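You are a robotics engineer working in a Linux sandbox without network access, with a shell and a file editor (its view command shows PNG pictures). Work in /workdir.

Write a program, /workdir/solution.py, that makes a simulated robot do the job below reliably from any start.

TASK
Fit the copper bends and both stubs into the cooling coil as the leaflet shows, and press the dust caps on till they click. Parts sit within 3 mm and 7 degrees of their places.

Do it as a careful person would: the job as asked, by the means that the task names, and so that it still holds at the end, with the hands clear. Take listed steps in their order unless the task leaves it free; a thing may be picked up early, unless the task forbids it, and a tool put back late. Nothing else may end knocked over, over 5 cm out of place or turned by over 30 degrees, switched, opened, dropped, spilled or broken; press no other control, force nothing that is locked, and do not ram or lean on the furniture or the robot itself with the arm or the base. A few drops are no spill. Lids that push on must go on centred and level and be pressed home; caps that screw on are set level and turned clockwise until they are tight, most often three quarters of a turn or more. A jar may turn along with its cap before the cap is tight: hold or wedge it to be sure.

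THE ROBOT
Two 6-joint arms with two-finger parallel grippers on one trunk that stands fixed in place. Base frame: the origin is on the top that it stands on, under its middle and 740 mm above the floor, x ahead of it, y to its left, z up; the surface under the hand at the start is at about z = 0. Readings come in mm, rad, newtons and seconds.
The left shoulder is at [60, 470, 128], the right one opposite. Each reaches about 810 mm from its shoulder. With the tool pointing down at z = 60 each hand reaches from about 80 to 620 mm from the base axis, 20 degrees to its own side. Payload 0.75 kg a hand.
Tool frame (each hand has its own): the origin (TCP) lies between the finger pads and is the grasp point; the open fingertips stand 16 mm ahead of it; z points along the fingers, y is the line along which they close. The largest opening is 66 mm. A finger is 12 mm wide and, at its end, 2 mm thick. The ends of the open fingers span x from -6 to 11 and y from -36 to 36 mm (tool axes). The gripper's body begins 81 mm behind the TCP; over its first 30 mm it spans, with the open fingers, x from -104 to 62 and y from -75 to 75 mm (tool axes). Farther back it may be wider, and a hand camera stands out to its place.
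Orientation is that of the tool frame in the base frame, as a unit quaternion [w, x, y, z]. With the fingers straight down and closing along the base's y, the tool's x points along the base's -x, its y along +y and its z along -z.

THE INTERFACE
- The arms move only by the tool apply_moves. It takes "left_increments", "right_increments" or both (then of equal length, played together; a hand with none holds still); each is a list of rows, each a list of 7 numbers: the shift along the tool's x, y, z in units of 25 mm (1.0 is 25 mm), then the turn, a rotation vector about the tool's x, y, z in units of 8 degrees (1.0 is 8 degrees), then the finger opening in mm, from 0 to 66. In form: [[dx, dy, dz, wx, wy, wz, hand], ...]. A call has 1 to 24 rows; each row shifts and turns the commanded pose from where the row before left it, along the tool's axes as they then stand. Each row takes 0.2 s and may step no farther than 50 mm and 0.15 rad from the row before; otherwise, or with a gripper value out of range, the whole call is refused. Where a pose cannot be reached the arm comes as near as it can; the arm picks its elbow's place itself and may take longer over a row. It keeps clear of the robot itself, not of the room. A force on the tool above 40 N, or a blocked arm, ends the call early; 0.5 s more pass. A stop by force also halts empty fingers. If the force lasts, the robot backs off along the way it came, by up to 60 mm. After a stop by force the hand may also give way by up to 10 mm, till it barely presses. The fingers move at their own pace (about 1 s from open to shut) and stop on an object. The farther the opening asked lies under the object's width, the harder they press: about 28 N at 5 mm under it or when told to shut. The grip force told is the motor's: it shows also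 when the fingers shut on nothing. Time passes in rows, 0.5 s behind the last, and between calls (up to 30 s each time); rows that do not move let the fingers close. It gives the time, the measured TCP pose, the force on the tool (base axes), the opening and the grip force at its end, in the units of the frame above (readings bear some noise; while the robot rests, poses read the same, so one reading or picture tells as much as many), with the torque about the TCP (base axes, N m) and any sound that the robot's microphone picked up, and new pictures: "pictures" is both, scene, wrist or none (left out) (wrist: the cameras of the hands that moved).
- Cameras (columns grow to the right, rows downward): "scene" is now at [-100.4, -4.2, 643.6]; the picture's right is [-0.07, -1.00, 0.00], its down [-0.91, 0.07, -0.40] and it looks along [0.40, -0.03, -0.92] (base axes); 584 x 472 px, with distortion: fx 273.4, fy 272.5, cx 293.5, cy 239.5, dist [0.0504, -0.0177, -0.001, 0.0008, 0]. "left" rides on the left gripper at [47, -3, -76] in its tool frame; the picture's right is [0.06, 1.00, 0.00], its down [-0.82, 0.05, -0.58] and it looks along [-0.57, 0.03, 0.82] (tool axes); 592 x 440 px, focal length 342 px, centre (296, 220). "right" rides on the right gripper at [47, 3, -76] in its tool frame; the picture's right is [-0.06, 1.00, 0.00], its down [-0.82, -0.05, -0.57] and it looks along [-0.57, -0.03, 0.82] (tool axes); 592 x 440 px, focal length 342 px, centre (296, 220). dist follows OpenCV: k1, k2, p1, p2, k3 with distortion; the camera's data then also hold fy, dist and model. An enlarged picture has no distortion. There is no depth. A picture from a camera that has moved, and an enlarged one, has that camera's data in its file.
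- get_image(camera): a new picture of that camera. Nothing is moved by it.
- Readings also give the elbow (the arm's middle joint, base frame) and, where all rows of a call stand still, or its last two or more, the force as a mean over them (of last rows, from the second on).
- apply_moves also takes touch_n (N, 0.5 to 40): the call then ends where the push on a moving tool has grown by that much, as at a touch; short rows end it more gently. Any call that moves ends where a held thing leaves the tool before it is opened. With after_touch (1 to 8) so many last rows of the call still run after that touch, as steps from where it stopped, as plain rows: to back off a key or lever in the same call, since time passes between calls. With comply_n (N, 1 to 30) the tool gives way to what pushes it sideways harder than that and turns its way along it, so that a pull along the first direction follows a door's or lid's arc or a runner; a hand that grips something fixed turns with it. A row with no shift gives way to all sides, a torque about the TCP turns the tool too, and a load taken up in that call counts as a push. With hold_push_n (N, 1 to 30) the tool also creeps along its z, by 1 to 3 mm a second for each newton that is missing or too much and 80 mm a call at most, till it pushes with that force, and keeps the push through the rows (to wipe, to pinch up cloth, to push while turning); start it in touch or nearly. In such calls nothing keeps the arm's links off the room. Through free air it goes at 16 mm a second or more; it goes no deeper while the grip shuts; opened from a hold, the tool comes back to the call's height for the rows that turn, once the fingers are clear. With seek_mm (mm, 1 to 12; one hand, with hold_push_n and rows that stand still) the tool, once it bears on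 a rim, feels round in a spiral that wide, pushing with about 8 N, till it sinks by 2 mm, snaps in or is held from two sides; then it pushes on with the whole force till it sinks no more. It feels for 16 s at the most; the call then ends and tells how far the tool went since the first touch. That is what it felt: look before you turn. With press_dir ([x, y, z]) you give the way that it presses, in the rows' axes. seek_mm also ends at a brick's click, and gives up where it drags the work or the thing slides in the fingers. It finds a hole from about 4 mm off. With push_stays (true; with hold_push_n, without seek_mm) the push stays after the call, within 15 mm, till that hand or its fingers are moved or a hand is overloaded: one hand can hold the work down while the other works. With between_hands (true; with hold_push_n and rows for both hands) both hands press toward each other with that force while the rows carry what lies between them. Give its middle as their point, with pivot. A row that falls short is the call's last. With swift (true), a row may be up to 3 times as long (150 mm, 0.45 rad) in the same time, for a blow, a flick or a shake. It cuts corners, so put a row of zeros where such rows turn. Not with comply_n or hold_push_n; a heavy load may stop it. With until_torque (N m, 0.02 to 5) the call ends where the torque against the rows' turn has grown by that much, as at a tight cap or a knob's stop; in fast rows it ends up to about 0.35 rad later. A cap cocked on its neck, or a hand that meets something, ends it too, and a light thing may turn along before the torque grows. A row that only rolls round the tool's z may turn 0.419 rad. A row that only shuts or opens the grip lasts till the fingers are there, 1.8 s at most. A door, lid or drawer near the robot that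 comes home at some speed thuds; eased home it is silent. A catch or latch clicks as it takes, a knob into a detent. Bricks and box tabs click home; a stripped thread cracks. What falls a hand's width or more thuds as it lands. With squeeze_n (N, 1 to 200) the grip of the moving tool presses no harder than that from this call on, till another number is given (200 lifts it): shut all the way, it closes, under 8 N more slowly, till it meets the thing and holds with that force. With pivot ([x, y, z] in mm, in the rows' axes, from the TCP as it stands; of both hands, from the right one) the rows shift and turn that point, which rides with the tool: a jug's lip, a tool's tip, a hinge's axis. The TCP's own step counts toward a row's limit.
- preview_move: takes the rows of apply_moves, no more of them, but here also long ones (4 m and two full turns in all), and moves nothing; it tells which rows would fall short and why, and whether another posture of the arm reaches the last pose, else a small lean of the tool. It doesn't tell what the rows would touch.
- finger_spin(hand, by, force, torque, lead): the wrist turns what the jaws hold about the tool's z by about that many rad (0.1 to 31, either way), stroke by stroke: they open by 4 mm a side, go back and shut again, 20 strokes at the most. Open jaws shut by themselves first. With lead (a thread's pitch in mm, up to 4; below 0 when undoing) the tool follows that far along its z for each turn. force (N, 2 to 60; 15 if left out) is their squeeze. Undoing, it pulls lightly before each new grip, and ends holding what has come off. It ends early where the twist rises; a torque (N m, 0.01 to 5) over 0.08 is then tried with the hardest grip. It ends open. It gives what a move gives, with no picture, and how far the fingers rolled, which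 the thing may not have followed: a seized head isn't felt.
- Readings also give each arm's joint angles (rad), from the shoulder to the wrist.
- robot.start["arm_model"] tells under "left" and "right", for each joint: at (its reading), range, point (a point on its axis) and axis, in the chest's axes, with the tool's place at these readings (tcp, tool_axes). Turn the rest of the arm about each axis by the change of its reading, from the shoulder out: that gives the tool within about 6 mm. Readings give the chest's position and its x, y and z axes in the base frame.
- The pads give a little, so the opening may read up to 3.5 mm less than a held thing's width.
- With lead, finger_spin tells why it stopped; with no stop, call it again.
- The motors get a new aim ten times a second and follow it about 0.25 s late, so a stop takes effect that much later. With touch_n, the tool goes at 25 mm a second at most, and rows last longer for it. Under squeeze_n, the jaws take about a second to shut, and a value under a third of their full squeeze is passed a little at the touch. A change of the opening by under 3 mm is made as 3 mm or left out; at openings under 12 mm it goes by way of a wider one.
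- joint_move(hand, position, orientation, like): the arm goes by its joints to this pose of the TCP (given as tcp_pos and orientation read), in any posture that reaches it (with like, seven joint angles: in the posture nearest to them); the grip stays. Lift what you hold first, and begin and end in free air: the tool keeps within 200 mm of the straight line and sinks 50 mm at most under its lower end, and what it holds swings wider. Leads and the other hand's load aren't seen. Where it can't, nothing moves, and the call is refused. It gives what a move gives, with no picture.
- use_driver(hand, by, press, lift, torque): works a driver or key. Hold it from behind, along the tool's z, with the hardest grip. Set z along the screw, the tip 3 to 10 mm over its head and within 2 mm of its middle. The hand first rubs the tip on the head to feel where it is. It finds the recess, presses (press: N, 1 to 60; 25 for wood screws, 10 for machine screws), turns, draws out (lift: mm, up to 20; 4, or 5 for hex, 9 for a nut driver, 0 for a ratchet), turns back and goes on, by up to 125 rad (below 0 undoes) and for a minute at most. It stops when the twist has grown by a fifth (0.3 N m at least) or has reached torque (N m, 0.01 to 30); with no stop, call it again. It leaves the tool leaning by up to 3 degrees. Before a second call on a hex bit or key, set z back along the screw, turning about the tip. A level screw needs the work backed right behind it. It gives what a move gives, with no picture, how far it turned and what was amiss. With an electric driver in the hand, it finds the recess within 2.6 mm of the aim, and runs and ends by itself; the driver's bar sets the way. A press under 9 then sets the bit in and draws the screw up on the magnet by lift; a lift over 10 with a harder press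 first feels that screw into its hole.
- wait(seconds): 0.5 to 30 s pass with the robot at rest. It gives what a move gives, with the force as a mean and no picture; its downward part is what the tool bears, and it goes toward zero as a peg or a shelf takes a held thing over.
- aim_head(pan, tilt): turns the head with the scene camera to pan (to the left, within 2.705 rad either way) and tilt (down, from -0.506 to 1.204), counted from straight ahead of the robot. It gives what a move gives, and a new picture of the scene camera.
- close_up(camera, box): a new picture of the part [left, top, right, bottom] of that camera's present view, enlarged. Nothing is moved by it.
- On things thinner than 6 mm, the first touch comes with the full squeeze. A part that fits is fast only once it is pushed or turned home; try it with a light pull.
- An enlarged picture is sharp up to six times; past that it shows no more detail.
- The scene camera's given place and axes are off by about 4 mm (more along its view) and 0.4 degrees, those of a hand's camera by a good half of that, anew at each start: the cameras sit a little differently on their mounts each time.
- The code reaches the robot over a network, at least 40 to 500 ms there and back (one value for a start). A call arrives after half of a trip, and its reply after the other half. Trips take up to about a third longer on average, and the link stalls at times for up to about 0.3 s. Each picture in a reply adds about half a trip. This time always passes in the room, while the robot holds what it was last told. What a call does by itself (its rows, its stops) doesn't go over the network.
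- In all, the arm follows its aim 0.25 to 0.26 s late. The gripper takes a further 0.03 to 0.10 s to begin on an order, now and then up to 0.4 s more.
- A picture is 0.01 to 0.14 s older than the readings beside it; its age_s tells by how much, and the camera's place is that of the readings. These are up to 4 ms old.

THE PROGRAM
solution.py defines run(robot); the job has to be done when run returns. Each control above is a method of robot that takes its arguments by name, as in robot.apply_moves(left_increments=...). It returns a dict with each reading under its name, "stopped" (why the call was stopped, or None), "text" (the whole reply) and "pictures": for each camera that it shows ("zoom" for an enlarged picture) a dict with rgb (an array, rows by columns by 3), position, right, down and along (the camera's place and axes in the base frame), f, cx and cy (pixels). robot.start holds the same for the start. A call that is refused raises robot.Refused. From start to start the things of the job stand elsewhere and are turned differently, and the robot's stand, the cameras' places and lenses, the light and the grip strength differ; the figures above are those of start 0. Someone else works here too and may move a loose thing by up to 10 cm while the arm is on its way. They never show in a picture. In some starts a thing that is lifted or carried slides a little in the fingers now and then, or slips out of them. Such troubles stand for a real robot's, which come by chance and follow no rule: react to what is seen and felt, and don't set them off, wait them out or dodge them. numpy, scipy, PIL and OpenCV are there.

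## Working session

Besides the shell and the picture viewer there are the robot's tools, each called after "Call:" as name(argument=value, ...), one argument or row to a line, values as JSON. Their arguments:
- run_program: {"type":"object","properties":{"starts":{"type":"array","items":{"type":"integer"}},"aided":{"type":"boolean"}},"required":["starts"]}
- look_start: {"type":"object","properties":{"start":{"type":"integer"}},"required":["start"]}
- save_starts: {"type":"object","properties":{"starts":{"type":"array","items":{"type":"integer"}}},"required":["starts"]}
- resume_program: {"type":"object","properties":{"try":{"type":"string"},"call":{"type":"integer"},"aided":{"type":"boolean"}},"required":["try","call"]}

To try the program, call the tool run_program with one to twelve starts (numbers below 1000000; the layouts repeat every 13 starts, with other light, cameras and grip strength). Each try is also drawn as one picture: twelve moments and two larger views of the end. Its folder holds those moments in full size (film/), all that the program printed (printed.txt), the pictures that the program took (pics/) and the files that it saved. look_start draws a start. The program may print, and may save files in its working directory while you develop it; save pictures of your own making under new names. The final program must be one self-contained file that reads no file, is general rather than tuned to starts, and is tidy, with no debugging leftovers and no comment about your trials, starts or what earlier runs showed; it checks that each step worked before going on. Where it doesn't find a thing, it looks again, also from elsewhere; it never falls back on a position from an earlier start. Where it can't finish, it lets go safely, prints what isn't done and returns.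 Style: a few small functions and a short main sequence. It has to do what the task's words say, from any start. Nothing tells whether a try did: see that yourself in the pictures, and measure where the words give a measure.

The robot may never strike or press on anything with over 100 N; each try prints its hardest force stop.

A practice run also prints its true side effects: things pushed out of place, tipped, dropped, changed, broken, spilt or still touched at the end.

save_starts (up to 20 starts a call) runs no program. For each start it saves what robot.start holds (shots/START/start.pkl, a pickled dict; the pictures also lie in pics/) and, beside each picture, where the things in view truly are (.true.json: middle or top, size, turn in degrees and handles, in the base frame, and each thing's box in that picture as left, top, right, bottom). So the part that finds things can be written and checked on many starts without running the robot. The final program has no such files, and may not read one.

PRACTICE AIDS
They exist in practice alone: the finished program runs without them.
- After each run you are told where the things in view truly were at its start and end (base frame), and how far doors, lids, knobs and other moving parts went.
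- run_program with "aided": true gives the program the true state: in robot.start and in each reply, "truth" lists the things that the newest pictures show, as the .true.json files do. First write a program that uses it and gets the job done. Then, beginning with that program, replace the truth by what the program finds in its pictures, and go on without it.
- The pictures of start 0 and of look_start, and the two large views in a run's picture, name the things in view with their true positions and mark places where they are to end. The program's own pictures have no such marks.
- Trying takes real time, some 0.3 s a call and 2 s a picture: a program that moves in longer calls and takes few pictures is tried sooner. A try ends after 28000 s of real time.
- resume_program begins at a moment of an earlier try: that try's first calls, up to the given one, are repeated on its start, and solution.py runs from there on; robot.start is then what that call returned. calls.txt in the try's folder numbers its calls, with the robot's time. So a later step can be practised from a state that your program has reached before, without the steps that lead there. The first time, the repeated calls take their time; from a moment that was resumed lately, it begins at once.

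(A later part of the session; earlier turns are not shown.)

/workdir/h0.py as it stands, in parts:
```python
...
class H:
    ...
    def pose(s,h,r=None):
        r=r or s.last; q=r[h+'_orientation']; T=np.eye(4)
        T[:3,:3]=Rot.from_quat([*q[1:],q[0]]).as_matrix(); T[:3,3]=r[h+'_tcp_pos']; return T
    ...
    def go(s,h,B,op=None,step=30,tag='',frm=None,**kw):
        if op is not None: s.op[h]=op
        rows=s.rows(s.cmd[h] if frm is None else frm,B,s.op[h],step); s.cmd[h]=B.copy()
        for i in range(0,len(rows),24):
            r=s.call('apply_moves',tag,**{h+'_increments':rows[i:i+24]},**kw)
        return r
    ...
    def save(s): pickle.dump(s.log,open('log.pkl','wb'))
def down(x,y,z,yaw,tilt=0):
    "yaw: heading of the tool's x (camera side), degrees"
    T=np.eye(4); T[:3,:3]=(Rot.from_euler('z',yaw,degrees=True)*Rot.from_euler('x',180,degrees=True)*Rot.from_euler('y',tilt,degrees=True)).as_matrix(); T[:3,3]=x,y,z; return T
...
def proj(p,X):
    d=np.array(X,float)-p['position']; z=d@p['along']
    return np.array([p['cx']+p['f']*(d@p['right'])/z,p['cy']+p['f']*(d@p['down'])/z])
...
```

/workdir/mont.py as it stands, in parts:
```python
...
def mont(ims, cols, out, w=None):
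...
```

View /workdir/tmp/a.png

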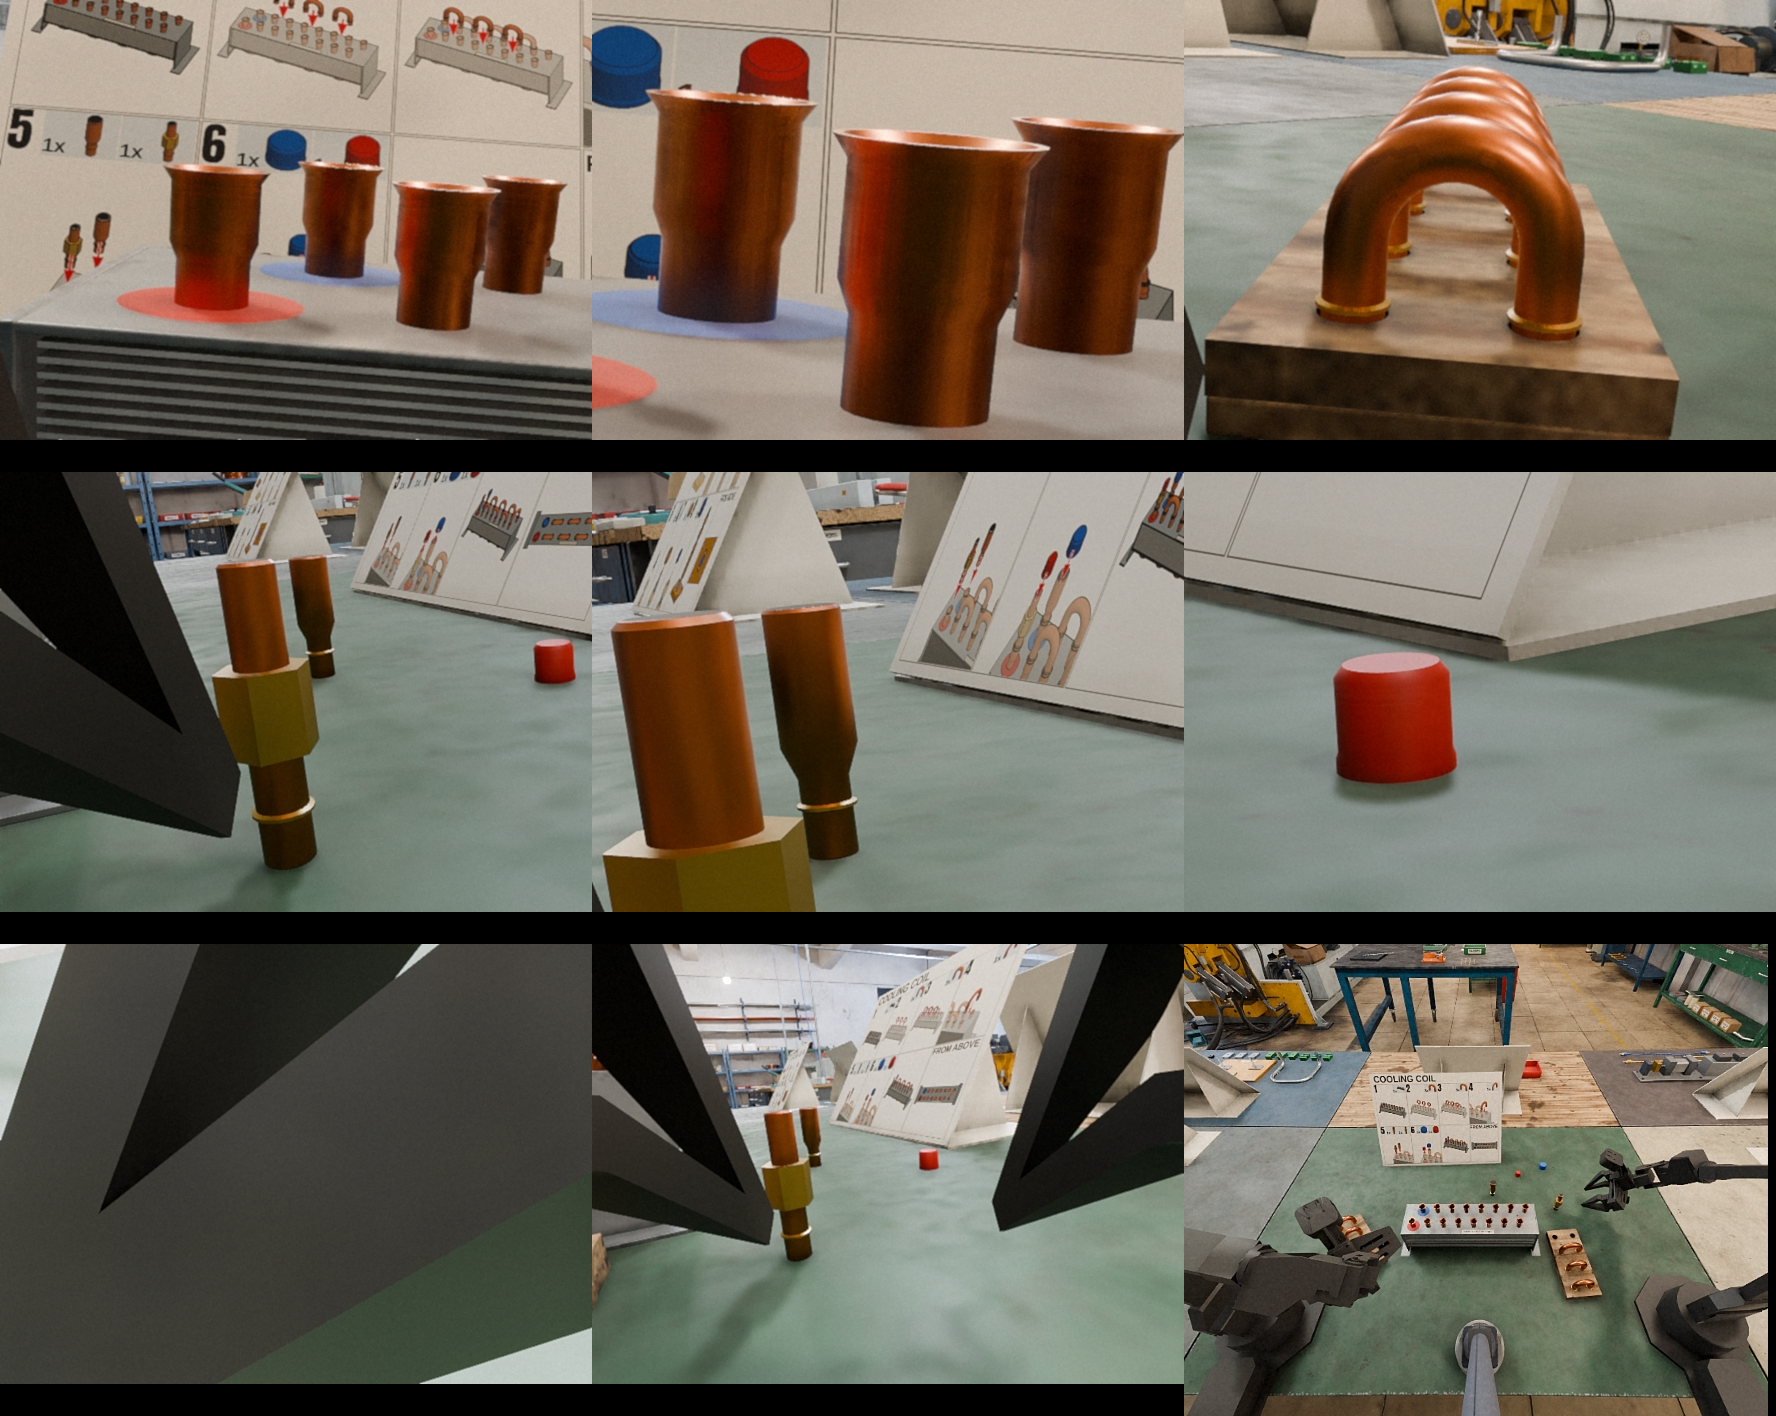

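```bash
cd /workdir
cat > v0.py <<'EOF'
import numpy as np, cv2
from scipy.spatial.transform import Rotation as Rot
np.set_printoptions(precision=2,suppress=True,linewidth=160)
def frame(p=(0,0,0), rv=(0,0,0)):
    T=np.eye(4); T[:3,:3]=cv2.Rodrigues(np.array(rv,float))[0]; T[:3,3]=p; return T
def six(T): return np.r_[T[:3,3],Rot.from_matrix(T[:3,:3]).as_rotvec()]
def sixd(T): return six(T)*[1,1,1,57.296,57.296,57.296]
inv=np.linalg.inv
def apply(T,P): return P@T[:3,:3].T+T[:3,3]
def ring(r,z,n=24):
    a=np.arange(n)*2*np.pi/n
    return np.c_[r*np.cos(a),r*np.sin(a),np.full(n,float(z))]
def turned(prof):
    R=[ring(r,z) for r,z in prof]
    return [np.vstack(p) for p in zip(R,R[1:])]
def placed(shape,T): return [apply(T,p) for p in shape]
class View:
    def __init__(s,pic,pose=None):
        s.rgb=pic['rgb']; s.f=pic['f']; s.c=np.array([pic['cx'],pic['cy']])-0.5
        s.pose=np.eye(4); s.pose[:3]=np.c_[pic['right'],pic['down'],pic['along'],pic['position']]
        s.pose[:3,:3]=Rot.from_matrix(s.pose[:3,:3]).as_matrix()
        if pose is not None: s.pose=pose
        s.img=cv2.GaussianBlur(s.rgb.astype(np.float32),(0,0),0.8)
    def project(s,P):
        Q=apply(inv(s.pose),P); return Q[...,:2]/np.maximum(Q[...,2:],5)*s.f+s.c
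    def sample(s,img,uv):
        uv=uv.astype(np.float32); return cv2.remap(img,uv[...,0],uv[...,1],cv2.INTER_LINEAR,borderMode=cv2.BORDER_REPLICATE)
    def mask(s,shape):
        m=np.zeros(s.rgb.shape[:2],np.uint8)
        for p in shape:
            cv2.fillConvexPoly(m,cv2.convexHull(np.round(s.project(p)*16).astype(np.int32)),255,shift=4)
        return m
    def outline(s,shape,hidden=None,gap=3):
        A=[];B=[]
        for p in shape:
            k=cv2.convexHull(s.project(p).astype(np.float32),returnPoints=False)[:,0]
            A.append(p[k]);B.append(p[np.roll(k,-1)])
        A=np.vstack(A);B=np.vstack(B); d=s.project(B)-s.project(A); L=np.linalg.norm(d,axis=1)+1e-9
        end=np.cumsum(L); t=np.arange(0,end[-1],gap); k=np.searchsorted(end,t)
        P=B[k]+(A-B)[k]*((end[k]-t)/L[k])[:,None]; n=d[k][:,::-1]*[1,-1]/L[k,None]
        m=s.mask(shape)
        if hidden is not None: m|=hidden
        m[:3]=m[-3:]=255; m[:,:3]=m[:,-3:]=255
        ok=s.sample(m,(s.project(P)+1.5*n)[None])[0]<64
        return P[ok],n[ok]
def warmth(c): return np.log((c[...,0]+12)/(c[...,2]+12))
def cool(c): return -warmth(c)
def pale(c): return np.log(c.min(-1)+12)
def edges(v,P,n,feat,reach):
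    o=np.arange(-reach-2,reach+3.)
    uv=v.project(P); prof=v.sample(v.img,uv[:,None]+n[:,None]*o[:,None])
    g=np.linalg.norm(prof[:,2:]-prof[:,:-2],axis=2); F=feat(prof)
    drop=(F[:,:-4]-F[:,4:]); mid=g[:,1:-1]
    peak=(mid>=g[:,:-2])&(mid>g[:,2:])&(drop>0.08)&(mid>6)
    sc=peak*np.minimum(drop,0.5)*np.exp(-0.5*(o[2:-2]/reach*1.3)**2)
    k=sc.argmax(1); i=np.arange(len(k)); a,b,c=g[i,k],g[i,k+1],g[i,k+2]
    off=o[k+2]+0.5*(a-c)/np.minimum(a-2*b+c,-1e-6)
    return off,sc[i,k]>0
def fit(v,layers,T,pivot,sig,reaches=(12,8,5,3,3),hidden=None,dbg=None):
    "layers: [(shape,feat)], pose T perturbed about pivot"
    x=np.zeros(6); sig=np.array(sig,float); Pi=inv(pivot)
    mv=lambda x: pivot@frame(x[:3],x[3:])@Pi
    for reach in reaches:
        M=mv(x); Ps=[];ns=[];offs=[];oks=[]; hid=np.zeros(v.rgb.shape[:2],np.uint8) if hidden is None else hidden.copy()
        for shape,feat in layers:
            sh=placed(shape,M@T); P,n=v.outline(sh,hid); hid|=cv2.dilate(v.mask(sh),np.ones((5,5),np.uint8))
            if len(P)==0: continue
            off,ok=edges(v,P,n,feat,reach)
            Ps.append(P);ns.append(n);offs.append(off);oks.append(ok)
        P=np.vstack(Ps);n=np.vstack(ns);off=np.concatenate(offs);ok=np.concatenate(oks)
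        P0=apply(inv(M),P); uv=v.project(P)
        J=np.stack([((v.project(apply(mv(x+e*1e-4),P0))-uv)*n).sum(1)*1e4 for e in np.eye(6)],1)
        d=np.zeros(6)
        for sc in np.geomspace(reach,max(0.7,reach/5),5):
            r=off-J@d; w=ok/(1+(r/sc)**2)**2/(sc*2)**2
            Hh=J.T@(J*w[:,None]); d=np.linalg.solve(Hh+np.diag(sig**-2),J.T@(w*off)-x/sig**2)
        x=x+d
    r=off-J@d; good=ok&(abs(r)<1.5)
    if dbg is not None: dbg.update(uv=uv+n*(J@d)[:,None],n=n,r=r,ok=ok,good=good,H=Hh,P=apply(inv(T),P0))
    return mv(x)@T,good.mean()
def draw(v,dbg,k=2):
    im=cv2.resize(v.rgb[:,:,::-1],None,fx=k,fy=k,interpolation=cv2.INTER_CUBIC)
    for u,g in zip(dbg['uv'],dbg['good']):
        cv2.circle(im,tuple(np.round(((u+.5)*k-.5)*16).astype(int).tolist()),12,(0,255,0) if g else (255,0,255),-1,cv2.LINE_AA,4)
    return im
def socket_xy(pitch=42,row=48):
    return np.array([[(i-3.75+0.5*j)*pitch,(j-0.5)*row,0] for j in (0,1) for i in range(8)])
def coil_layers(pitch=42,row=48,rf=8.9,rb=7.6,rt=6.35,zp=100,L=177,W=48,rd=16,ztop=123):
    sock=turned([(rt,zp),(rt,zp+8),(rb,zp+11),(rb,ztop-2),(rf,ztop)])
    S=socket_xy(pitch,row)
    plate=[np.array([[x,y,zp] for x in (a,a+L/4) for y in (-W,W)],float) for a in np.arange(-4,4)*L/4]
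    return [([p+s for s in S for p in sock],warmth),([ring(rd,zp,36)+S[0]],warmth),([ring(rd,zp,36)+S[8]],cool),(plate,pale)]
EOF
cat > t1.py <<'EOF'
from v0 import *; import pickle,time; from mont import mont
out=pickle.load(open('runs/002_start0/probe0.pkl','rb'))
ims=[]
L=coil_layers()
for k in (6,7):
    v=View(out[k]['pictures']['zoom']); T=frame((123,-26,0),(0,0,-np.pi/2)); d={}
    t=time.time()
    T2,q=fit(v,L[:1],T,T,[10,10,10,.02,.02,.02],reaches=(20,12,8,5,3),dbg=d); print(sixd(T2),q,time.time()-t)
    T2,q=fit(v,L,T2,T,[1e-5]*6,reaches=(12,),dbg=d)
    ims.append(draw(v,d,1.5))
log=pickle.load(open('runs/003_start2/log.pkl','rb'))
for k in (5,8):
    v=View(log[k][2]['pictures']['left']); T=frame((223,74,0),(0,0,-np.pi/2)); d={}
    T2,q=fit(v,L,T,v.pose,[10,10,10,.05,.05,.05],reaches=(30,20,12,8,5,3),dbg=d); print(sixd(T2),q)
    ims.append(draw(v,d,1.5))
mont(ims,2,'tmp/a.png')
EOF
python3 t1.py
```

```text
[134.26 -22.7  -25.93  -0.63  -0.39 -90.33] 0.28192371475953565 0.03689241409301758
[128.58 -20.88   2.27  -0.25  -0.27 -89.69] 0.0796875 0.03485584259033203
[221.02  53.94 -12.97   0.2    0.33 -89.02] 0.6363636363636364
[222.37  53.23  -9.51   0.48  -1.25 -88.69] 0.564729867482161
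```

View /workdir/tmp/a.png

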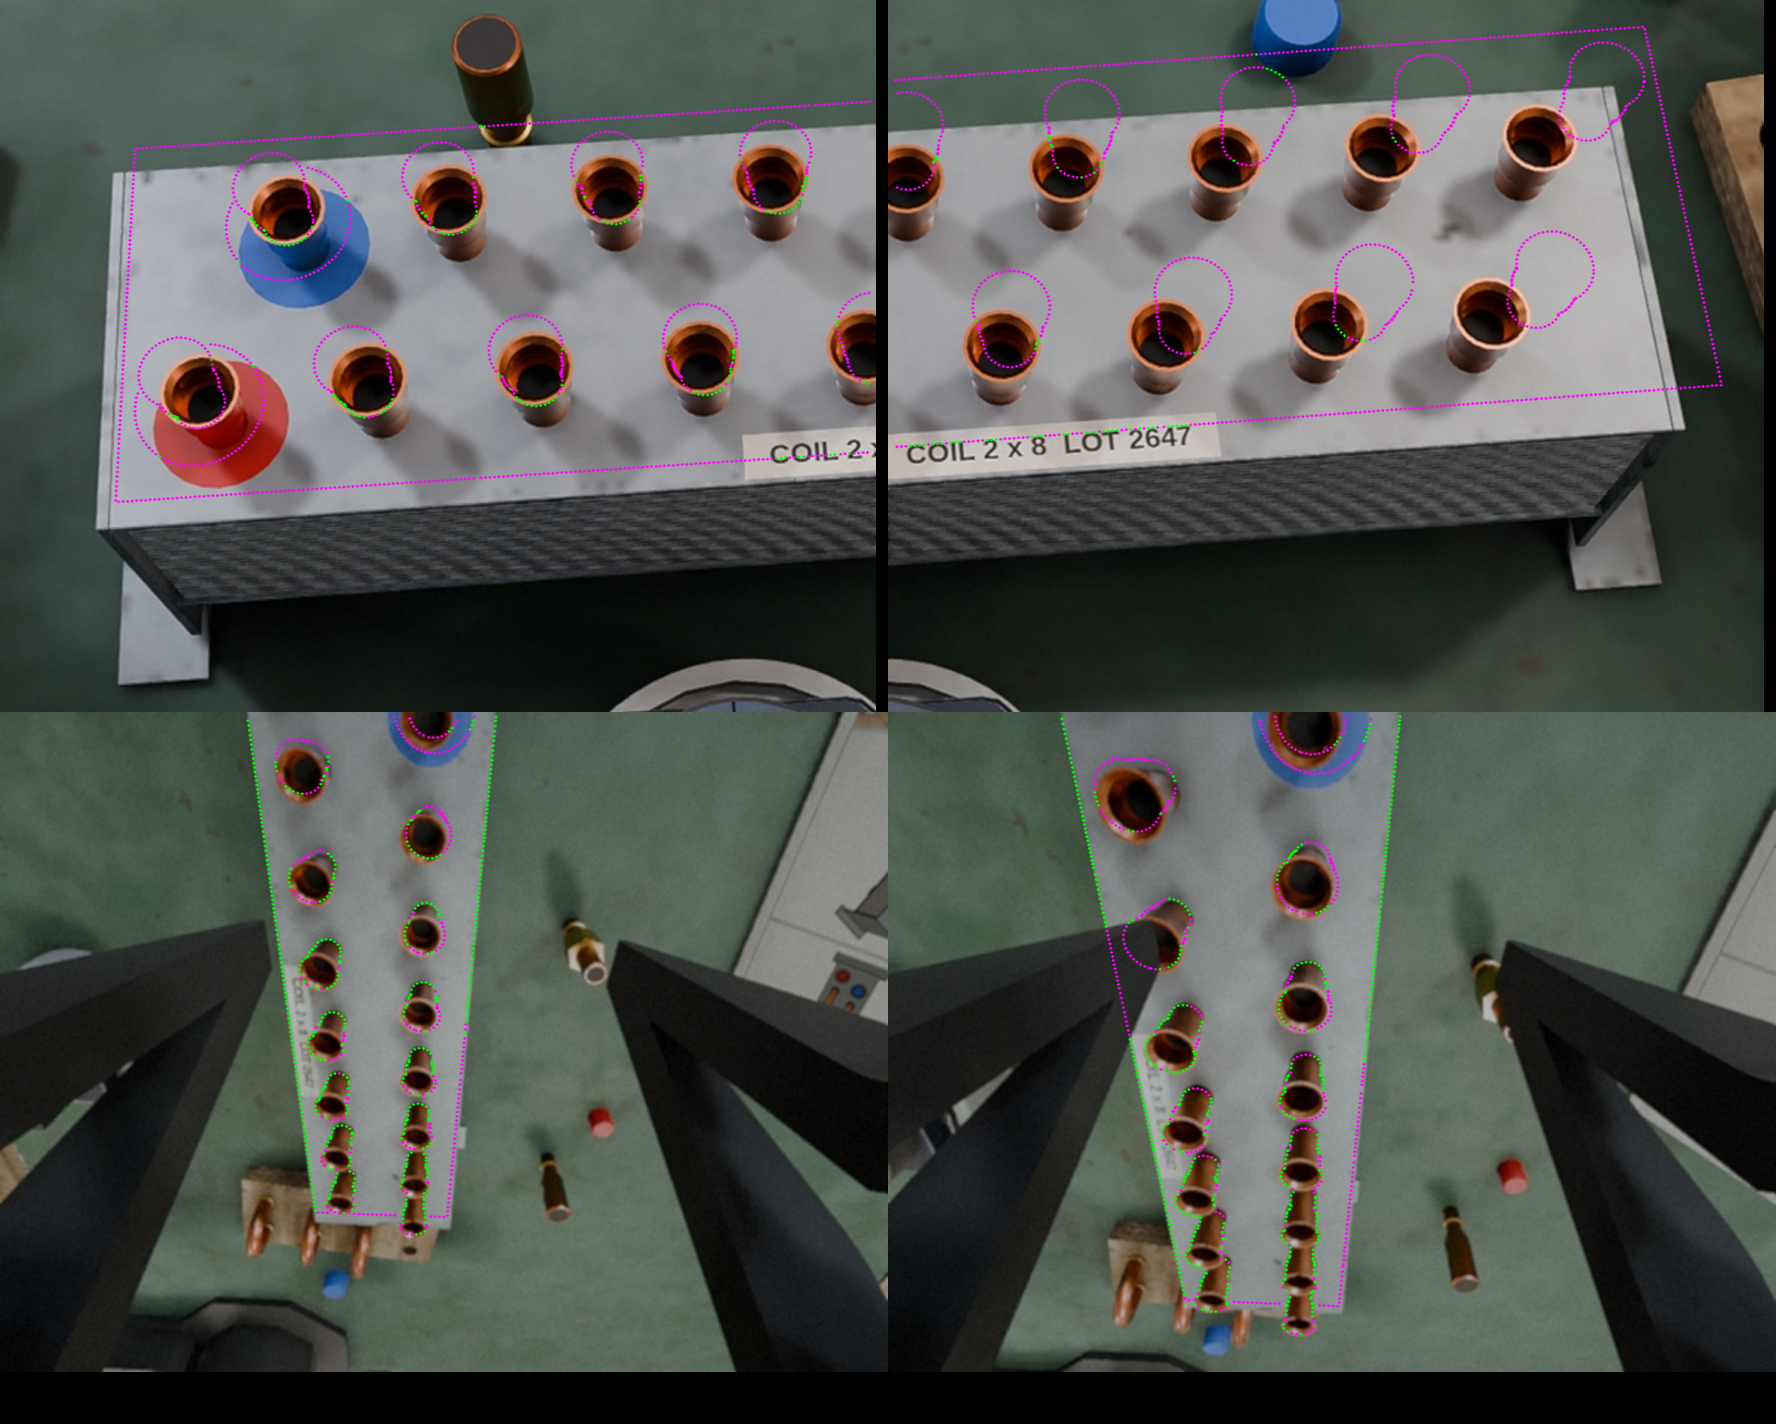

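```bash
cd /workdir; cat >> v0.py <<'EOF'
def ground(v,uv,z):
    uv=np.atleast_2d(np.array(uv,float)); d=np.c_[(uv-v.c)/v.f,np.ones(len(uv))]@v.pose[:3,:3].T
    return v.pose[:3,3]+d*((z-v.pose[2,3])/d[:,2])[:,None]
EOF
cat > t2.py <<'EOF'
from v0 import *; import pickle
out=pickle.load(open('runs/002_start0/probe0.pkl','rb'))
v=View(out[6]['pictures']['zoom'])
print(ground(v,np.array([(199,390),(368,380),(535,370),(699,360),(288,210),(449,200),(610,190),(770,180)])/1.5,123)[:,:2].T)
print(ground(v,np.array([(114,173),(98,529),(220,423),(304,249)])/1.5,100)[:,:2].T)
print(ground(v,np.array([(118,684),(208,679)])/1.5,2)[:,:2].T)
v=View(out[7]['pictures']['zoom'])
print(ground(v,(np.array([(1001,345),(1166,335),(1329,325),(1489,314),(1067,169),(1224,159),(1382,148),(1539,138)])-[888,0])/1.5,123)[:,:2].T)
print(ground(v,(np.array([(1612,86),(1684,430)])-[888,0])/1.5,100)[:,:2].T)
print(ground(v,(np.array([(1574,589),(1661,584)])-[888,0])/1.5,2)[:,:2].T)
EOF
python3 t2.py
```

```text
[[ 95.93  95.61  95.33  95.09 139.4  139.29 139.18 139.09]
 [123.64  85.36  47.39   9.98 104.25  66.55  28.71  -9.02]]
[[163.08  72.    95.96 139.3 ]
 [152.01 151.52 124.08 104.98]]
[[ 59.76  59.41]
 [172.2  148.34]]
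[[  96.05   95.8    95.58   95.66  139.24  139.2   139.4   139.35]
 [ -27.97  -65.91 -103.53 -140.64  -47.01  -84.32 -122.04 -159.64]]
[[ 162.96   71.96]
 [-187.18 -187.81]]
[[  60.4    60.1 ]
 [-182.57 -206.3 ]]
```

```bash
cd /workdir; sed -i 's/pitch=42,row=48/pitch=38,row=44/; s/L=177,W=48/L=170.5,W=46/' v0.py; cat >> v0.py <<'EOF'
def search(v,layers,T,span,hidden=None):
    "best image shift of the outline; returns pose moved accordingly"
    hid=np.zeros(v.rgb.shape[:2],np.uint8) if hidden is None else hidden.copy()
    st=max(1,span/25); o=np.arange(-span,span+1,st); S=np.stack(np.meshgrid(o,o),-1).reshape(-1,2); tot=0
    for shape,feat in layers:
        sh=placed(shape,T); P,n=v.outline(sh,hid,6); hid|=v.mask(sh)
        if len(P)==0: continue
        F=feat(v.img); uv=v.project(P)[:,None]+S; e=(1+st)*n[:,None]
        tot=tot+np.clip(v.sample(F,uv-e)-v.sample(F,uv+e),-.2,.5).sum(0)
    s=S[tot.argmax()]
    return v.pose@frame(rv=(-s[1]/v.f,s[0]/v.f,0))@inv(v.pose)@T
def allout(v,layers,T,gap,hidden=None):
    hid=np.zeros(v.rgb.shape[:2],np.uint8) if hidden is None else hidden.copy(); U=[];N=[]
    for shape,feat in layers:
        sh=placed(shape,T); P,n=v.outline(sh,hid,gap); hid|=v.mask(sh); U.append(v.project(P)); N.append(n)
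    return np.vstack(U),np.vstack(N)
def fitdims(views,Ts,make,par,free,its=4,sig=(10,10,10,.05,.05,.05),reaches=(8,5,3),psig=1.0):
    from scipy.spatial import cKDTree
    for it in range(its):
        A=np.eye(len(free))/psig**2*0.3; b=np.zeros(len(free)); D=[]
        for i,v in enumerate(views):
            d={}; L=make(**par); Ts[i],q=fit(v,L,Ts[i],Ts[i],sig,reaches=reaches,dbg=d,hidden=getattr(v,'hid',None)); D.append(d); d['q']=q
            k=d['ok']; E=(d['uv']+d['n']*d['r'][:,None])[k]
            def res(L,T):
                U,N=allout(v,L,T,1.0); j=cKDTree(np.c_[U,N*3]).query(np.c_[E,d['n'][k]*3])[1]; return ((E-U[j])*N[j]).sum(1)
            r=res(L,Ts[i]); J=[]
            for e,h in zip(np.eye(6),[.1]*3+[.001]*3): J.append((res(L,Ts[i]@frame(e[:3]*h,e[3:]*h))-r)/h)
            for n in free: J.append((res(make(**{**par,n:par[n]+.1}),Ts[i])-r)/.1)
            J=np.array(J).T; w=1/(1+(r/1.2)**2)**2*(abs(J[:,6:]).max(1)<40)*(abs(J[:,:3]).max(1)<40); Hh=J.T@(J*w[:,None]); g=J.T@(w*r); Hh[:6,:6]+=np.diag(np.array(sig,float)**-2)
            K=np.linalg.solve(Hh[:6,:6],Hh[:6,6:]); A+=Hh[6:,6:]-Hh[6:,:6]@K; b+=g[6:]-K.T@g[:6]
        dx=-np.linalg.solve(A,b)
        for n,x in zip(free,dx): par[n]=round(par[n]+float(x),2)
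        print(par,[round(float(d['q']),2) for d in D])
    return D
EOF
cat > t1.py <<'EOF'
from v0 import *; import pickle,time; from mont import mont
out=pickle.load(open('runs/002_start0/probe0.pkl','rb'))
L=coil_layers(); views=[];Ts=[]
for k in (6,7):
    v=View(out[k]['pictures']['zoom']); T=frame((117.4,-18,0),(0,0,-np.pi/2))
    T2,q=fit(v,L,T,T,[10,10,10,.02,.02,.02]); print(sixd(T2),q); views.append(v);Ts.append(T2)
log=pickle.load(open('runs/003_start2/log.pkl','rb'))
for k in (5,8):
    v=View(log[k][2]['pictures']['left']); T=frame((223,74,0),(0,0,-np.pi/2))
    T=search(v,L,T,50)
    T2,q=fit(v,L,T,v.pose,[10,10,10,.05,.05,.05]); print(sixd(T2),q); views.append(v);Ts.append(T2)
par=dict(pitch=38,row=44,rf=8.9,rb=7.6,rt=6.35,zp=100,L=170.5,W=46,rd=16)
D=fitdims(views,Ts,coil_layers,par,['row','rf','rb','rt','zp','L','W','rd'])
for T in Ts: print(sixd(T))
mont([draw(v,d,1.5) for v,d in zip(views,D)],2,'tmp/a.png')
EOF
python3 t1.py
```

```text
[118.51 -15.85  -4.38   0.58   1.47 -89.48] 0.7085088458298231
[119.58 -19.62  -6.14  -0.76  -0.25 -90.2 ] 0.7466281310211946
[225.53  59.02   1.19  -0.21  -2.58 -88.49] 0.7470449172576832
[224.81  60.64   0.24  -0.22  -2.59 -88.2 ] 0.7324083250743311
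{'pitch': 38, 'row': 44.09, 'rf': 8.68, 'rb': 7.48, 'rt': 6.29, 'zp': 99.99, 'L': 170.65, 'W': 45.95, 'rd': 15.85} [0.74, 0.75, 0.74, 0.73]
{'pitch': 38, 'row': 44.15, 'rf': 8.52, 'rb': 7.41, 'rt': 6.28, 'zp': 100.02, 'L': 170.7, 'W': 45.92, 'rd': 15.81} [0.79, 0.81, 0.82, 0.78]
{'pitch': 38, 'row': 44.16, 'rf': 8.36, 'rb': 7.35, 'rt': 6.27, 'zp': 99.97, 'L': 170.78, 'W': 45.91, 'rd': 15.81} [0.84, 0.84, 0.83, 0.83]
{'pitch': 38, 'row': 44.15, 'rf': 8.23, 'rb': 7.3, 'rt': 6.28, 'zp': 99.99, 'L': 170.82, 'W': 45.88, 'rd': 15.8} [0.88, 0.88, 0.85, 0.84]
[118.4  -16.68  -3.49   0.36   1.04 -89.63]
[119.25 -18.34  -4.62  -0.04   0.27 -89.93]
[226.74  59.52   1.83   0.52  -3.   -88.51]
[225.73  61.03   0.66   0.33  -2.94 -88.23]
```

View /workdir/tmp/a.png

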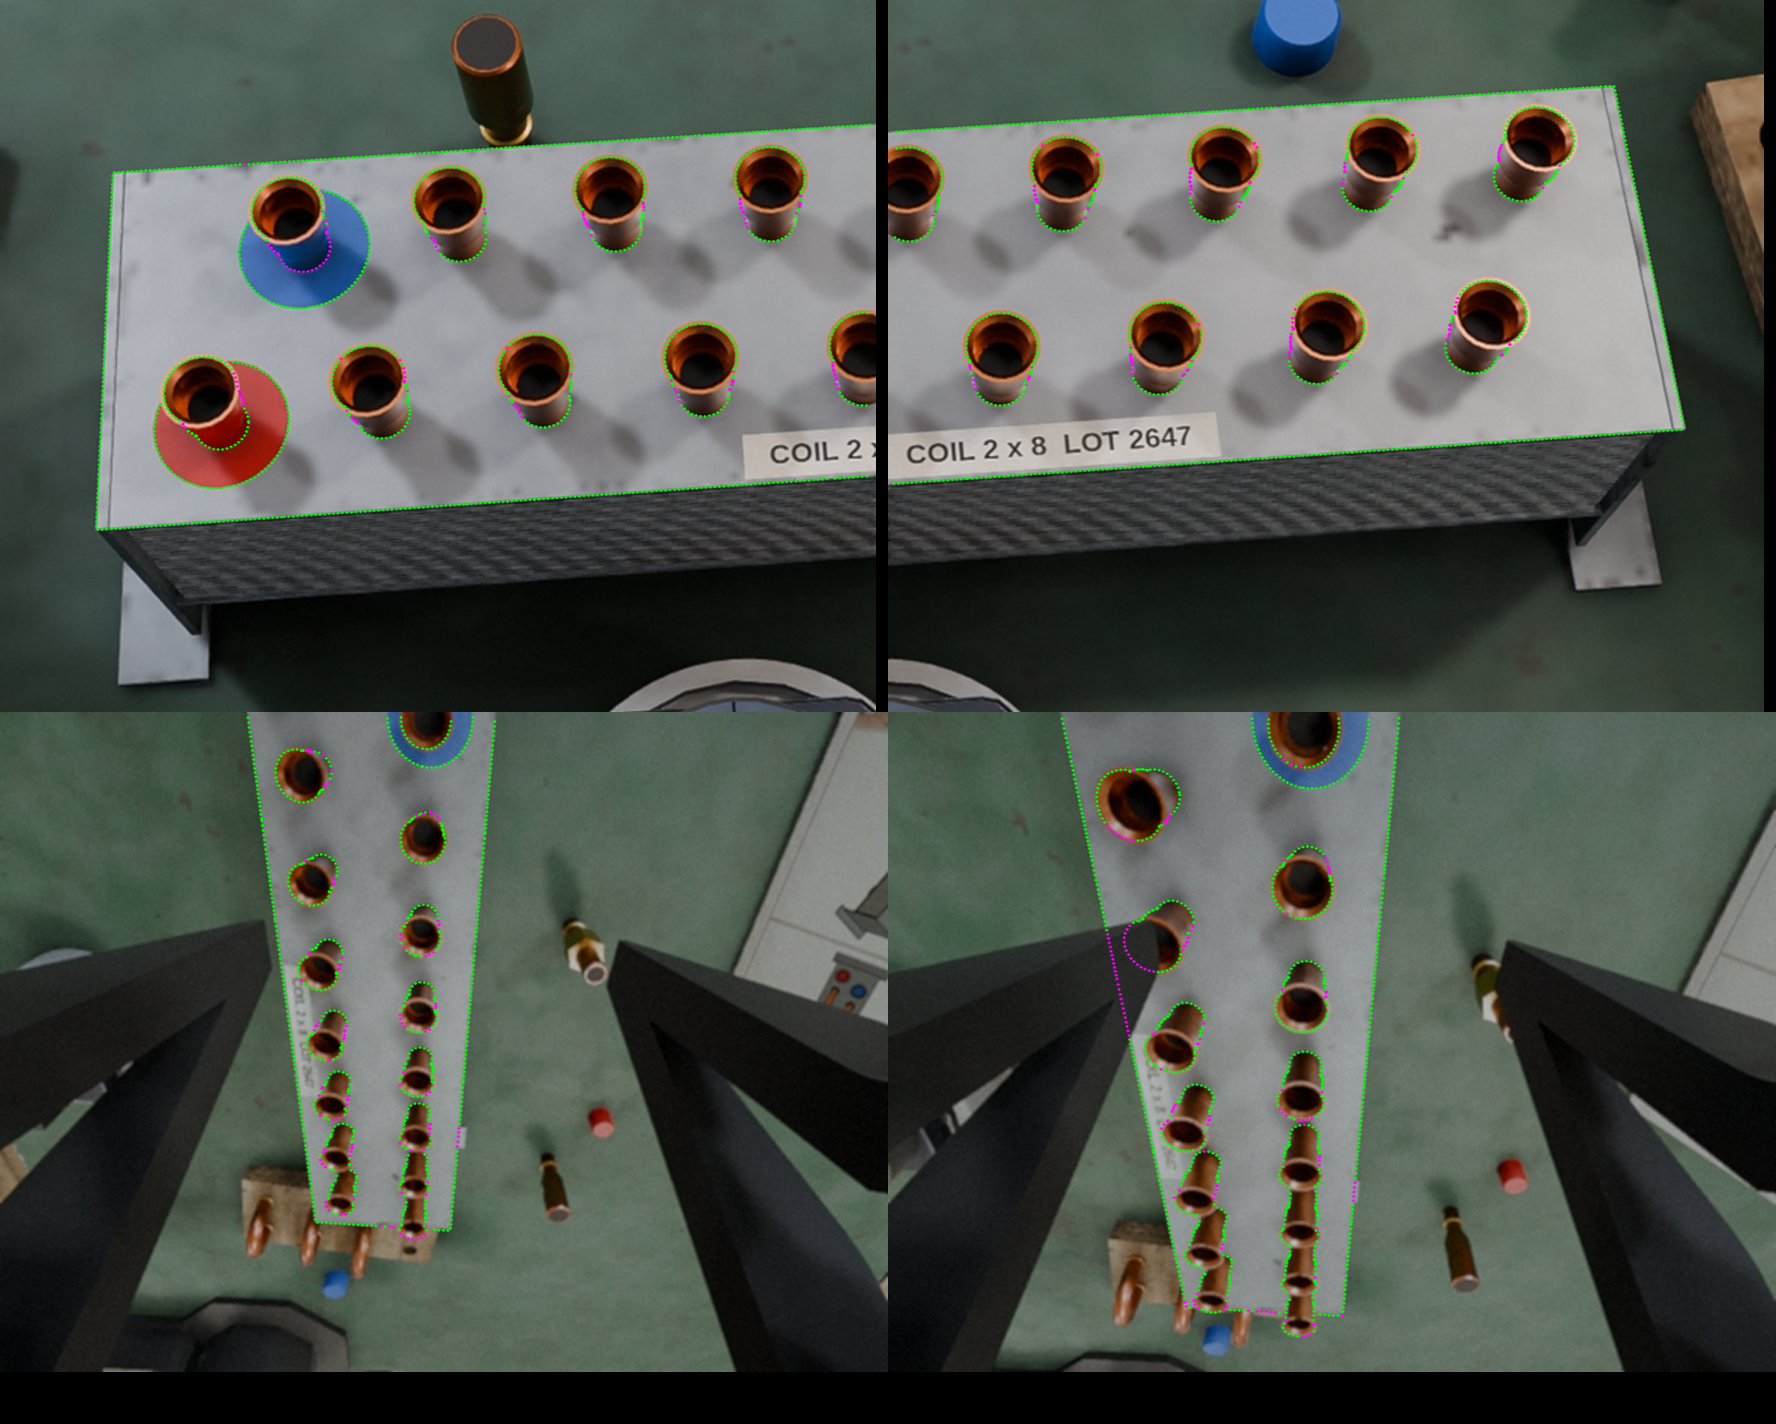

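```bash
cd /workdir
cat h0.py - > solution.py <<'EOF'
def run(robot):
    s=H(robot); rng=np.random.default_rng(1)
    try:
        s.go('right',down(300,-400,300,180))
        for h,sg in (('left',1),('right',-1)):
            for i in range(45):
                y=rng.uniform(40,260) if sg>0 else rng.uniform(-130,30)
                yaw=sg*rng.uniform(20,190); z=rng.uniform(170,280); tilt=rng.uniform(-25,10)
                T=down(223+rng.uniform(-40,40),y,z,yaw,tilt)
                if i==0: T=down(223,150 if sg>0 else -20,280,sg*90)
                else: T[:3,:3]=T[:3,:3]@Rot.from_euler('x',rng.uniform(-10,10),degrees=True).as_matrix()
                s.go(h,T)
                s.go(h,T,pictures='wrist',tag='cal')
            T=down(223,150 if sg>0 else -20,165,sg*90); s.go(h,T)
            for op in (66,45,25,12,0):
                s.go(h,T,op=op); s.go(h,T,pictures='wrist',tag='fing')
            s.go(h,down(300,400*sg,300,180),op=66)
    finally: s.save()
EOF
```

```text
(no output)
```

Call:
run_program(
  starts=[2,17,20],
  aided=true,
)

```text
start 2: the program ran to its end; ended at 341 s after 205 calls; force stops 0; side effects: none; picture: runs/005_start2/film.png
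truly, at the start (base frame, mm): narrow coil bend middle [226.0, 371.0, 35.0], turned -92.0 degrees; narrow coil bend middle [272.0, 369.0, 35.0], turned -92.0 degrees; narrow coil bend middle [318.0, 367.0, 35.0], turned -92.0 degrees; narrow coil bend middle [363.0, 365.0, 35.0], turned -92.0 degrees; narrow coil bend middle [104.0, -197.0, 35.0], turned -98.0 degrees; narrow coil bend middle [149.0, -203.0, 35.0], turned -98.0 degrees; wide coil bend middle [195.0, -209.0, 37.0], turned -98.0 degrees; inlet stub middle [337.0, 85.0, 36.0], turned 13.0 degrees; wide outlet stub middle [354.0, -124.0, 31.0], turned -25.0 degrees; red dust cap middle [389.0, -74.0, 9.0], turned 125.0 degrees; blue dust cap middle [157.0, -321.0, 9.0], turned 35.0 degrees; finned cooling coil middle [223.0, 74.0, 62.0], turned -90.0 degrees; leaflet middle [550.0, 201.0, 133.0], turned -91.0 degrees; drilled kitting block middle [172.0, -206.0, 10.0], turned -8.0 degrees; drilled kitting block middle [295.0, 368.0, 10.0], turned -2.0 degrees
truly, at the end (base frame, mm): narrow coil bend middle [226.0, 371.0, 35.0], turned -92.0 degrees; narrow coil bend middle [272.0, 369.0, 35.0], turned -92.0 degrees; narrow coil bend middle [318.0, 367.0, 35.0], turned -92.0 degrees; narrow coil bend middle [363.0, 365.0, 35.0], turned -92.0 degrees; narrow coil bend middle [104.0, -197.0, 35.0], turned -98.0 degrees; narrow coil bend middle [149.0, -203.0, 35.0], turned -98.0 degrees; wide coil bend middle [195.0, -209.0, 37.0], turned -98.0 degrees; inlet stub middle [337.0, 85.0, 36.0], turned 13.0 degrees; wide outlet stub middle [354.0, -124.0, 31.0], turned -25.0 degrees; red dust cap middle [389.0, -74.0, 9.0], turned 125.0 degrees; blue dust cap middle [157.0, -321.0, 9.0], turned 35.0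 degrees; drilled kitting block middle [295.0, 368.0, 10.0], turned -2.0 degrees; drilled kitting block middle [172.0, -206.0, 10.0], turned -8.0 degrees; leaflet middle [550.0, 201.0, 133.0], turned -91.0 degrees; finned cooling coil middle [223.0, 74.0, 62.0], turned -90.0 degrees

start 17: the program ran to its end; ended at 344 s after 205 calls; force stops 0; side effects: none; picture: runs/005_start17/film.png
truly, at the start (base frame, mm): narrow coil bend middle [224.0, 385.0, 35.0], turned -110.0 degrees; narrow coil bend middle [267.0, 370.0, 35.0], turned -110.0 degrees; narrow coil bend middle [310.0, 354.0, 35.0], turned -110.0 degrees; narrow coil bend middle [354.0, 339.0, 35.0], turned -110.0 degrees; narrow coil bend middle [192.0, -246.0, 35.0], turned -74.0 degrees; narrow coil bend middle [236.0, -234.0, 35.0], turned -74.0 degrees; wide coil bend middle [280.0, -221.0, 37.0], turned -74.0 degrees; inlet stub middle [366.0, -236.0, 36.0], turned -20.0 degrees; wide outlet stub middle [386.0, -57.0, 31.0], turned 71.0 degrees; red dust cap middle [488.0, -190.0, 9.0], turned 129.0 degrees; blue dust cap middle [322.0, -42.0, 9.0], turned 168.0 degrees; finned cooling coil middle [223.0, 74.0, 62.0], turned -90.0 degrees; leaflet middle [537.0, 101.0, 133.0], turned -97.0 degrees; drilled kitting block middle [258.0, -228.0, 10.0], turned 16.0 degrees; drilled kitting block middle [289.0, 362.0, 10.0], turned -20.0 degrees
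truly, at the end (base frame, mm): narrow coil bend middle [224.0, 385.0, 35.0], turned -110.0 degrees; narrow coil bend middle [267.0, 370.0, 35.0], turned -110.0 degrees; narrow coil bend middle [310.0, 354.0, 35.0], turned -110.0 degrees; narrow coil bend middle [354.0, 339.0, 35.0], turned -110.0 degrees; narrow coil bend middle [192.0, -246.0, 35.0], turned -74.0 degrees; narrow coil bend middle [236.0, -234.0, 35.0], turned -74.0 degrees; wide coil bend middle [280.0, -221.0, 37.0], turned -74.0 degrees; inlet stub middle [366.0, -236.0, 36.0], turned -20.0 degrees; wide outlet stub middle [386.0, -57.0, 31.0], turned 71.0 degrees; red dust cap middle [488.0, -190.0, 9.0], turned 129.0 degrees; blue dust cap middle [322.0, -42.0, 9.0], turned 168.0 degrees; drilled kitting block middle [289.0, 362.0, 10.0], turned -20.0 degrees; drilled kitting block middle [258.0, -228.0, 10.0], turned 16.0 degrees; finned cooling coil middle [223.0, 74.0, 62.0], turned -90.0 degrees; leaflet middle [537.0, 101.0, 133.0], turned -97.0 degrees

start 20: the program ran to its end; ended at 357 s after 205 calls; force stops 0; side effects: none; picture: runs/005_start20/film.png
truly, at the start (base frame, mm): narrow coil bend middle [153.0, 348.0, 35.0], turned -91.0 degrees; narrow coil bend middle [199.0, 346.0, 35.0], turned -91.0 degrees; narrow coil bend middle [245.0, 345.0, 35.0], turned -91.0 degrees; narrow coil bend middle [291.0, 344.0, 35.0], turned -91.0 degrees; narrow coil bend middle [194.0, -191.0, 35.0], turned -90.0 degrees; narrow coil bend middle [240.0, -191.0, 35.0], turned -90.0 degrees; wide coil bend middle [286.0, -191.0, 37.0], turned -90.0 degrees; inlet stub middle [400.0, 127.0, 36.0], turned -66.0 degrees; wide outlet stub middle [346.0, -106.0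, 31.0], turned 98.0 degrees; red dust cap middle [70.0, -286.0, 9.0], turned -69.0 degrees; blue dust cap middle [144.0, -229.0, 9.0], turned 167.0 degrees; finned cooling coil middle [223.0, 74.0, 62.0], turned -90.0 degrees; drilled kitting block middle [263.0, -191.0, 10.0], turned 0.0 degrees; leaflet middle [559.0, 30.0, 133.0], turned -81.0 degrees; drilled kitting block middle [222.0, 346.0, 10.0], turned -1.0 degrees
truly, at the end (base frame, mm): narrow coil bend middle [153.0, 348.0, 35.0], turned -91.0 degrees; narrow coil bend middle [199.0, 346.0, 35.0], turned -91.0 degrees; narrow coil bend middle [245.0, 345.0, 35.0], turned -91.0 degrees; narrow coil bend middle [291.0, 344.0, 35.0], turned -91.0 degrees; narrow coil bend middle [194.0, -191.0, 35.0], turned -90.0 degrees; narrow coil bend middle [240.0, -191.0, 35.0], turned -90.0 degrees; wide coil bend middle [286.0, -191.0, 37.0], turned -90.0 degrees; inlet stub middle [400.0, 127.0, 36.0], turned -66.0 degrees; wide outlet stub middle [346.0, -106.0, 31.0], turned 98.0 degrees; red dust cap middle [70.0, -286.0, 9.0], turned -69.0 degrees; blue dust cap middle [144.0, -229.0, 9.0], turned 167.0 degrees; drilled kitting block middle [222.0, 346.0, 10.0], turned -1.0 degrees; drilled kitting block middle [263.0, -191.0, 10.0], turned 0.0 degrees; finned cooling coil middle [223.0, 74.0, 62.0], turned -90.0 degrees
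```

```bash
cd /workdir; df -h . | tail -1; cat > t3.py <<'EOF'
from v0 import *; import pickle; from mont import mont
np.set_printoptions(precision=4,suppress=True)
ims=[]
for st in (2,17,20):
    log=pickle.load(open(f'runs/005_start{st}/log.pkl','rb'))
    from h0 import H
    for h in ('left','right'):
        R=[l[2] for l in log if l[3]=='cal' and h in l[2]['pictures']]
        M=np.array([sixd(inv(H.pose(None,h,r))@View(r['pictures'][h]).pose) for r in R])
        print(st,h,M.mean(0),M.std(0),R[0]['pictures'][h]['f'])
        m=log[0][2]['arm_model'][h]
        def fk(q):
            T=np.eye(4)
            for a,p,x,q0 in zip(m['axis'],m['point'],q,m['at']): T=T@frame(p,np.array(a)*(x-q0))@frame(-np.array(p))
            E=frame(m['tcp']); E[:3,:3]=np.array(m['tool_axes']).T
            return frame((0,0,128))@T@E
        E=np.array([sixd(inv(fk(r[h+'_joint angles']))@H.pose(None,h,r)) for r in R]); print('  fk',E.mean(0),E.std(0))
        if st==2: print(fk(np.zeros(7)))
        F=[l[2] for l in log if l[3]=='fing' and h in l[2]['pictures']]
        print([r[h+'_opening'] for r in F])
        if st==17: ims+=[F[k]['pictures'][h]['rgb'][:,:,::-1] for k in (1,3,4)]
mont(ims,3,'tmp/a.png')
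EOF
python3 t3.py
```

```text
/dev/vda        252G  1.9G   80G   3% /
2 left [ 47.28  -3.35 -75.37 -28.06 -26.43  83.65] [0.71 0.47 0.22 0.07 0.07 0.04] 342.1
  fk [-0.04  0.04 -0.06 -0.01 -0.01 -0.01] [0.24 0.21 0.27 0.08 0.07 0.07]
[[  1.     0.    -0.   119.49]
 [ -0.     1.    -0.   469.97]
 [  0.     0.     1.   927.8 ]
 [  0.     0.     0.     1.  ]]
[66.0, 45.0, 25.0, 12.0, 0.0]
2 right [ 46.58   3.02 -76.18 -26.88 -28.56  90.21] [0.32 0.51 0.18 0.06 0.05 0.06] 342.1
  fk [-0.02  0.   -0.08 -0.01 -0.   -0.  ] [0.29 0.24 0.34 0.08 0.07 0.06]
[[   1.     -0.     -0.    119.57]
 [   0.      1.     -0.   -470.02]
 [   0.      0.      1.    927.79]
 [   0.      0.      0.      1.  ]]
[66.0, 45.0, 25.0, 12.0, 0.0]
17 left [ 46.59  -2.71 -75.32 -28.03 -26.51  83.72] [0.3  0.67 0.18 0.06 0.05 0.04] 342.1
  fk [-0.08 -0.02 -0.03  0.   -0.    0.02] [0.28 0.3  0.28 0.07 0.06 0.07]
[65.9, 45.0, 25.0, 12.0, 0.0]
17 right [ 47.23   2.95 -76.18 -26.84 -28.54  90.33] [0.29 0.4  0.18 0.07 0.04 0.05] 342.1
  fk [ 0.   -0.01  0.03  0.    0.01  0.01] [0.23 0.31 0.3  0.08 0.06 0.06]
[65.9, 45.0, 25.0, 12.0, 0.0]
20 left [ 46.97  -2.38 -75.36 -28.07 -26.48  83.68] [0.6  0.31 0.18 0.05 0.06 0.05] 342.1
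  fk [ 0.03  0.03 -0.02 -0.01 -0.01  0.  ] [0.23 0.24 0.28 0.07 0.06 0.06]
[65.9, 45.1, 25.1, 11.9, 0.0]
20 right [ 47.2    2.63 -76.14 -26.83 -28.56  90.25] [0.34 0.32 0.15 0.05 0.06 0.05] 342.1
  fk [-0.07  0.06  0.05 -0.01  0.01 -0.02] [0.3  0.26 0.34 0.07 0.06 0.07]
[65.9, 45.1, 25.1, 11.9, 0.0]
```

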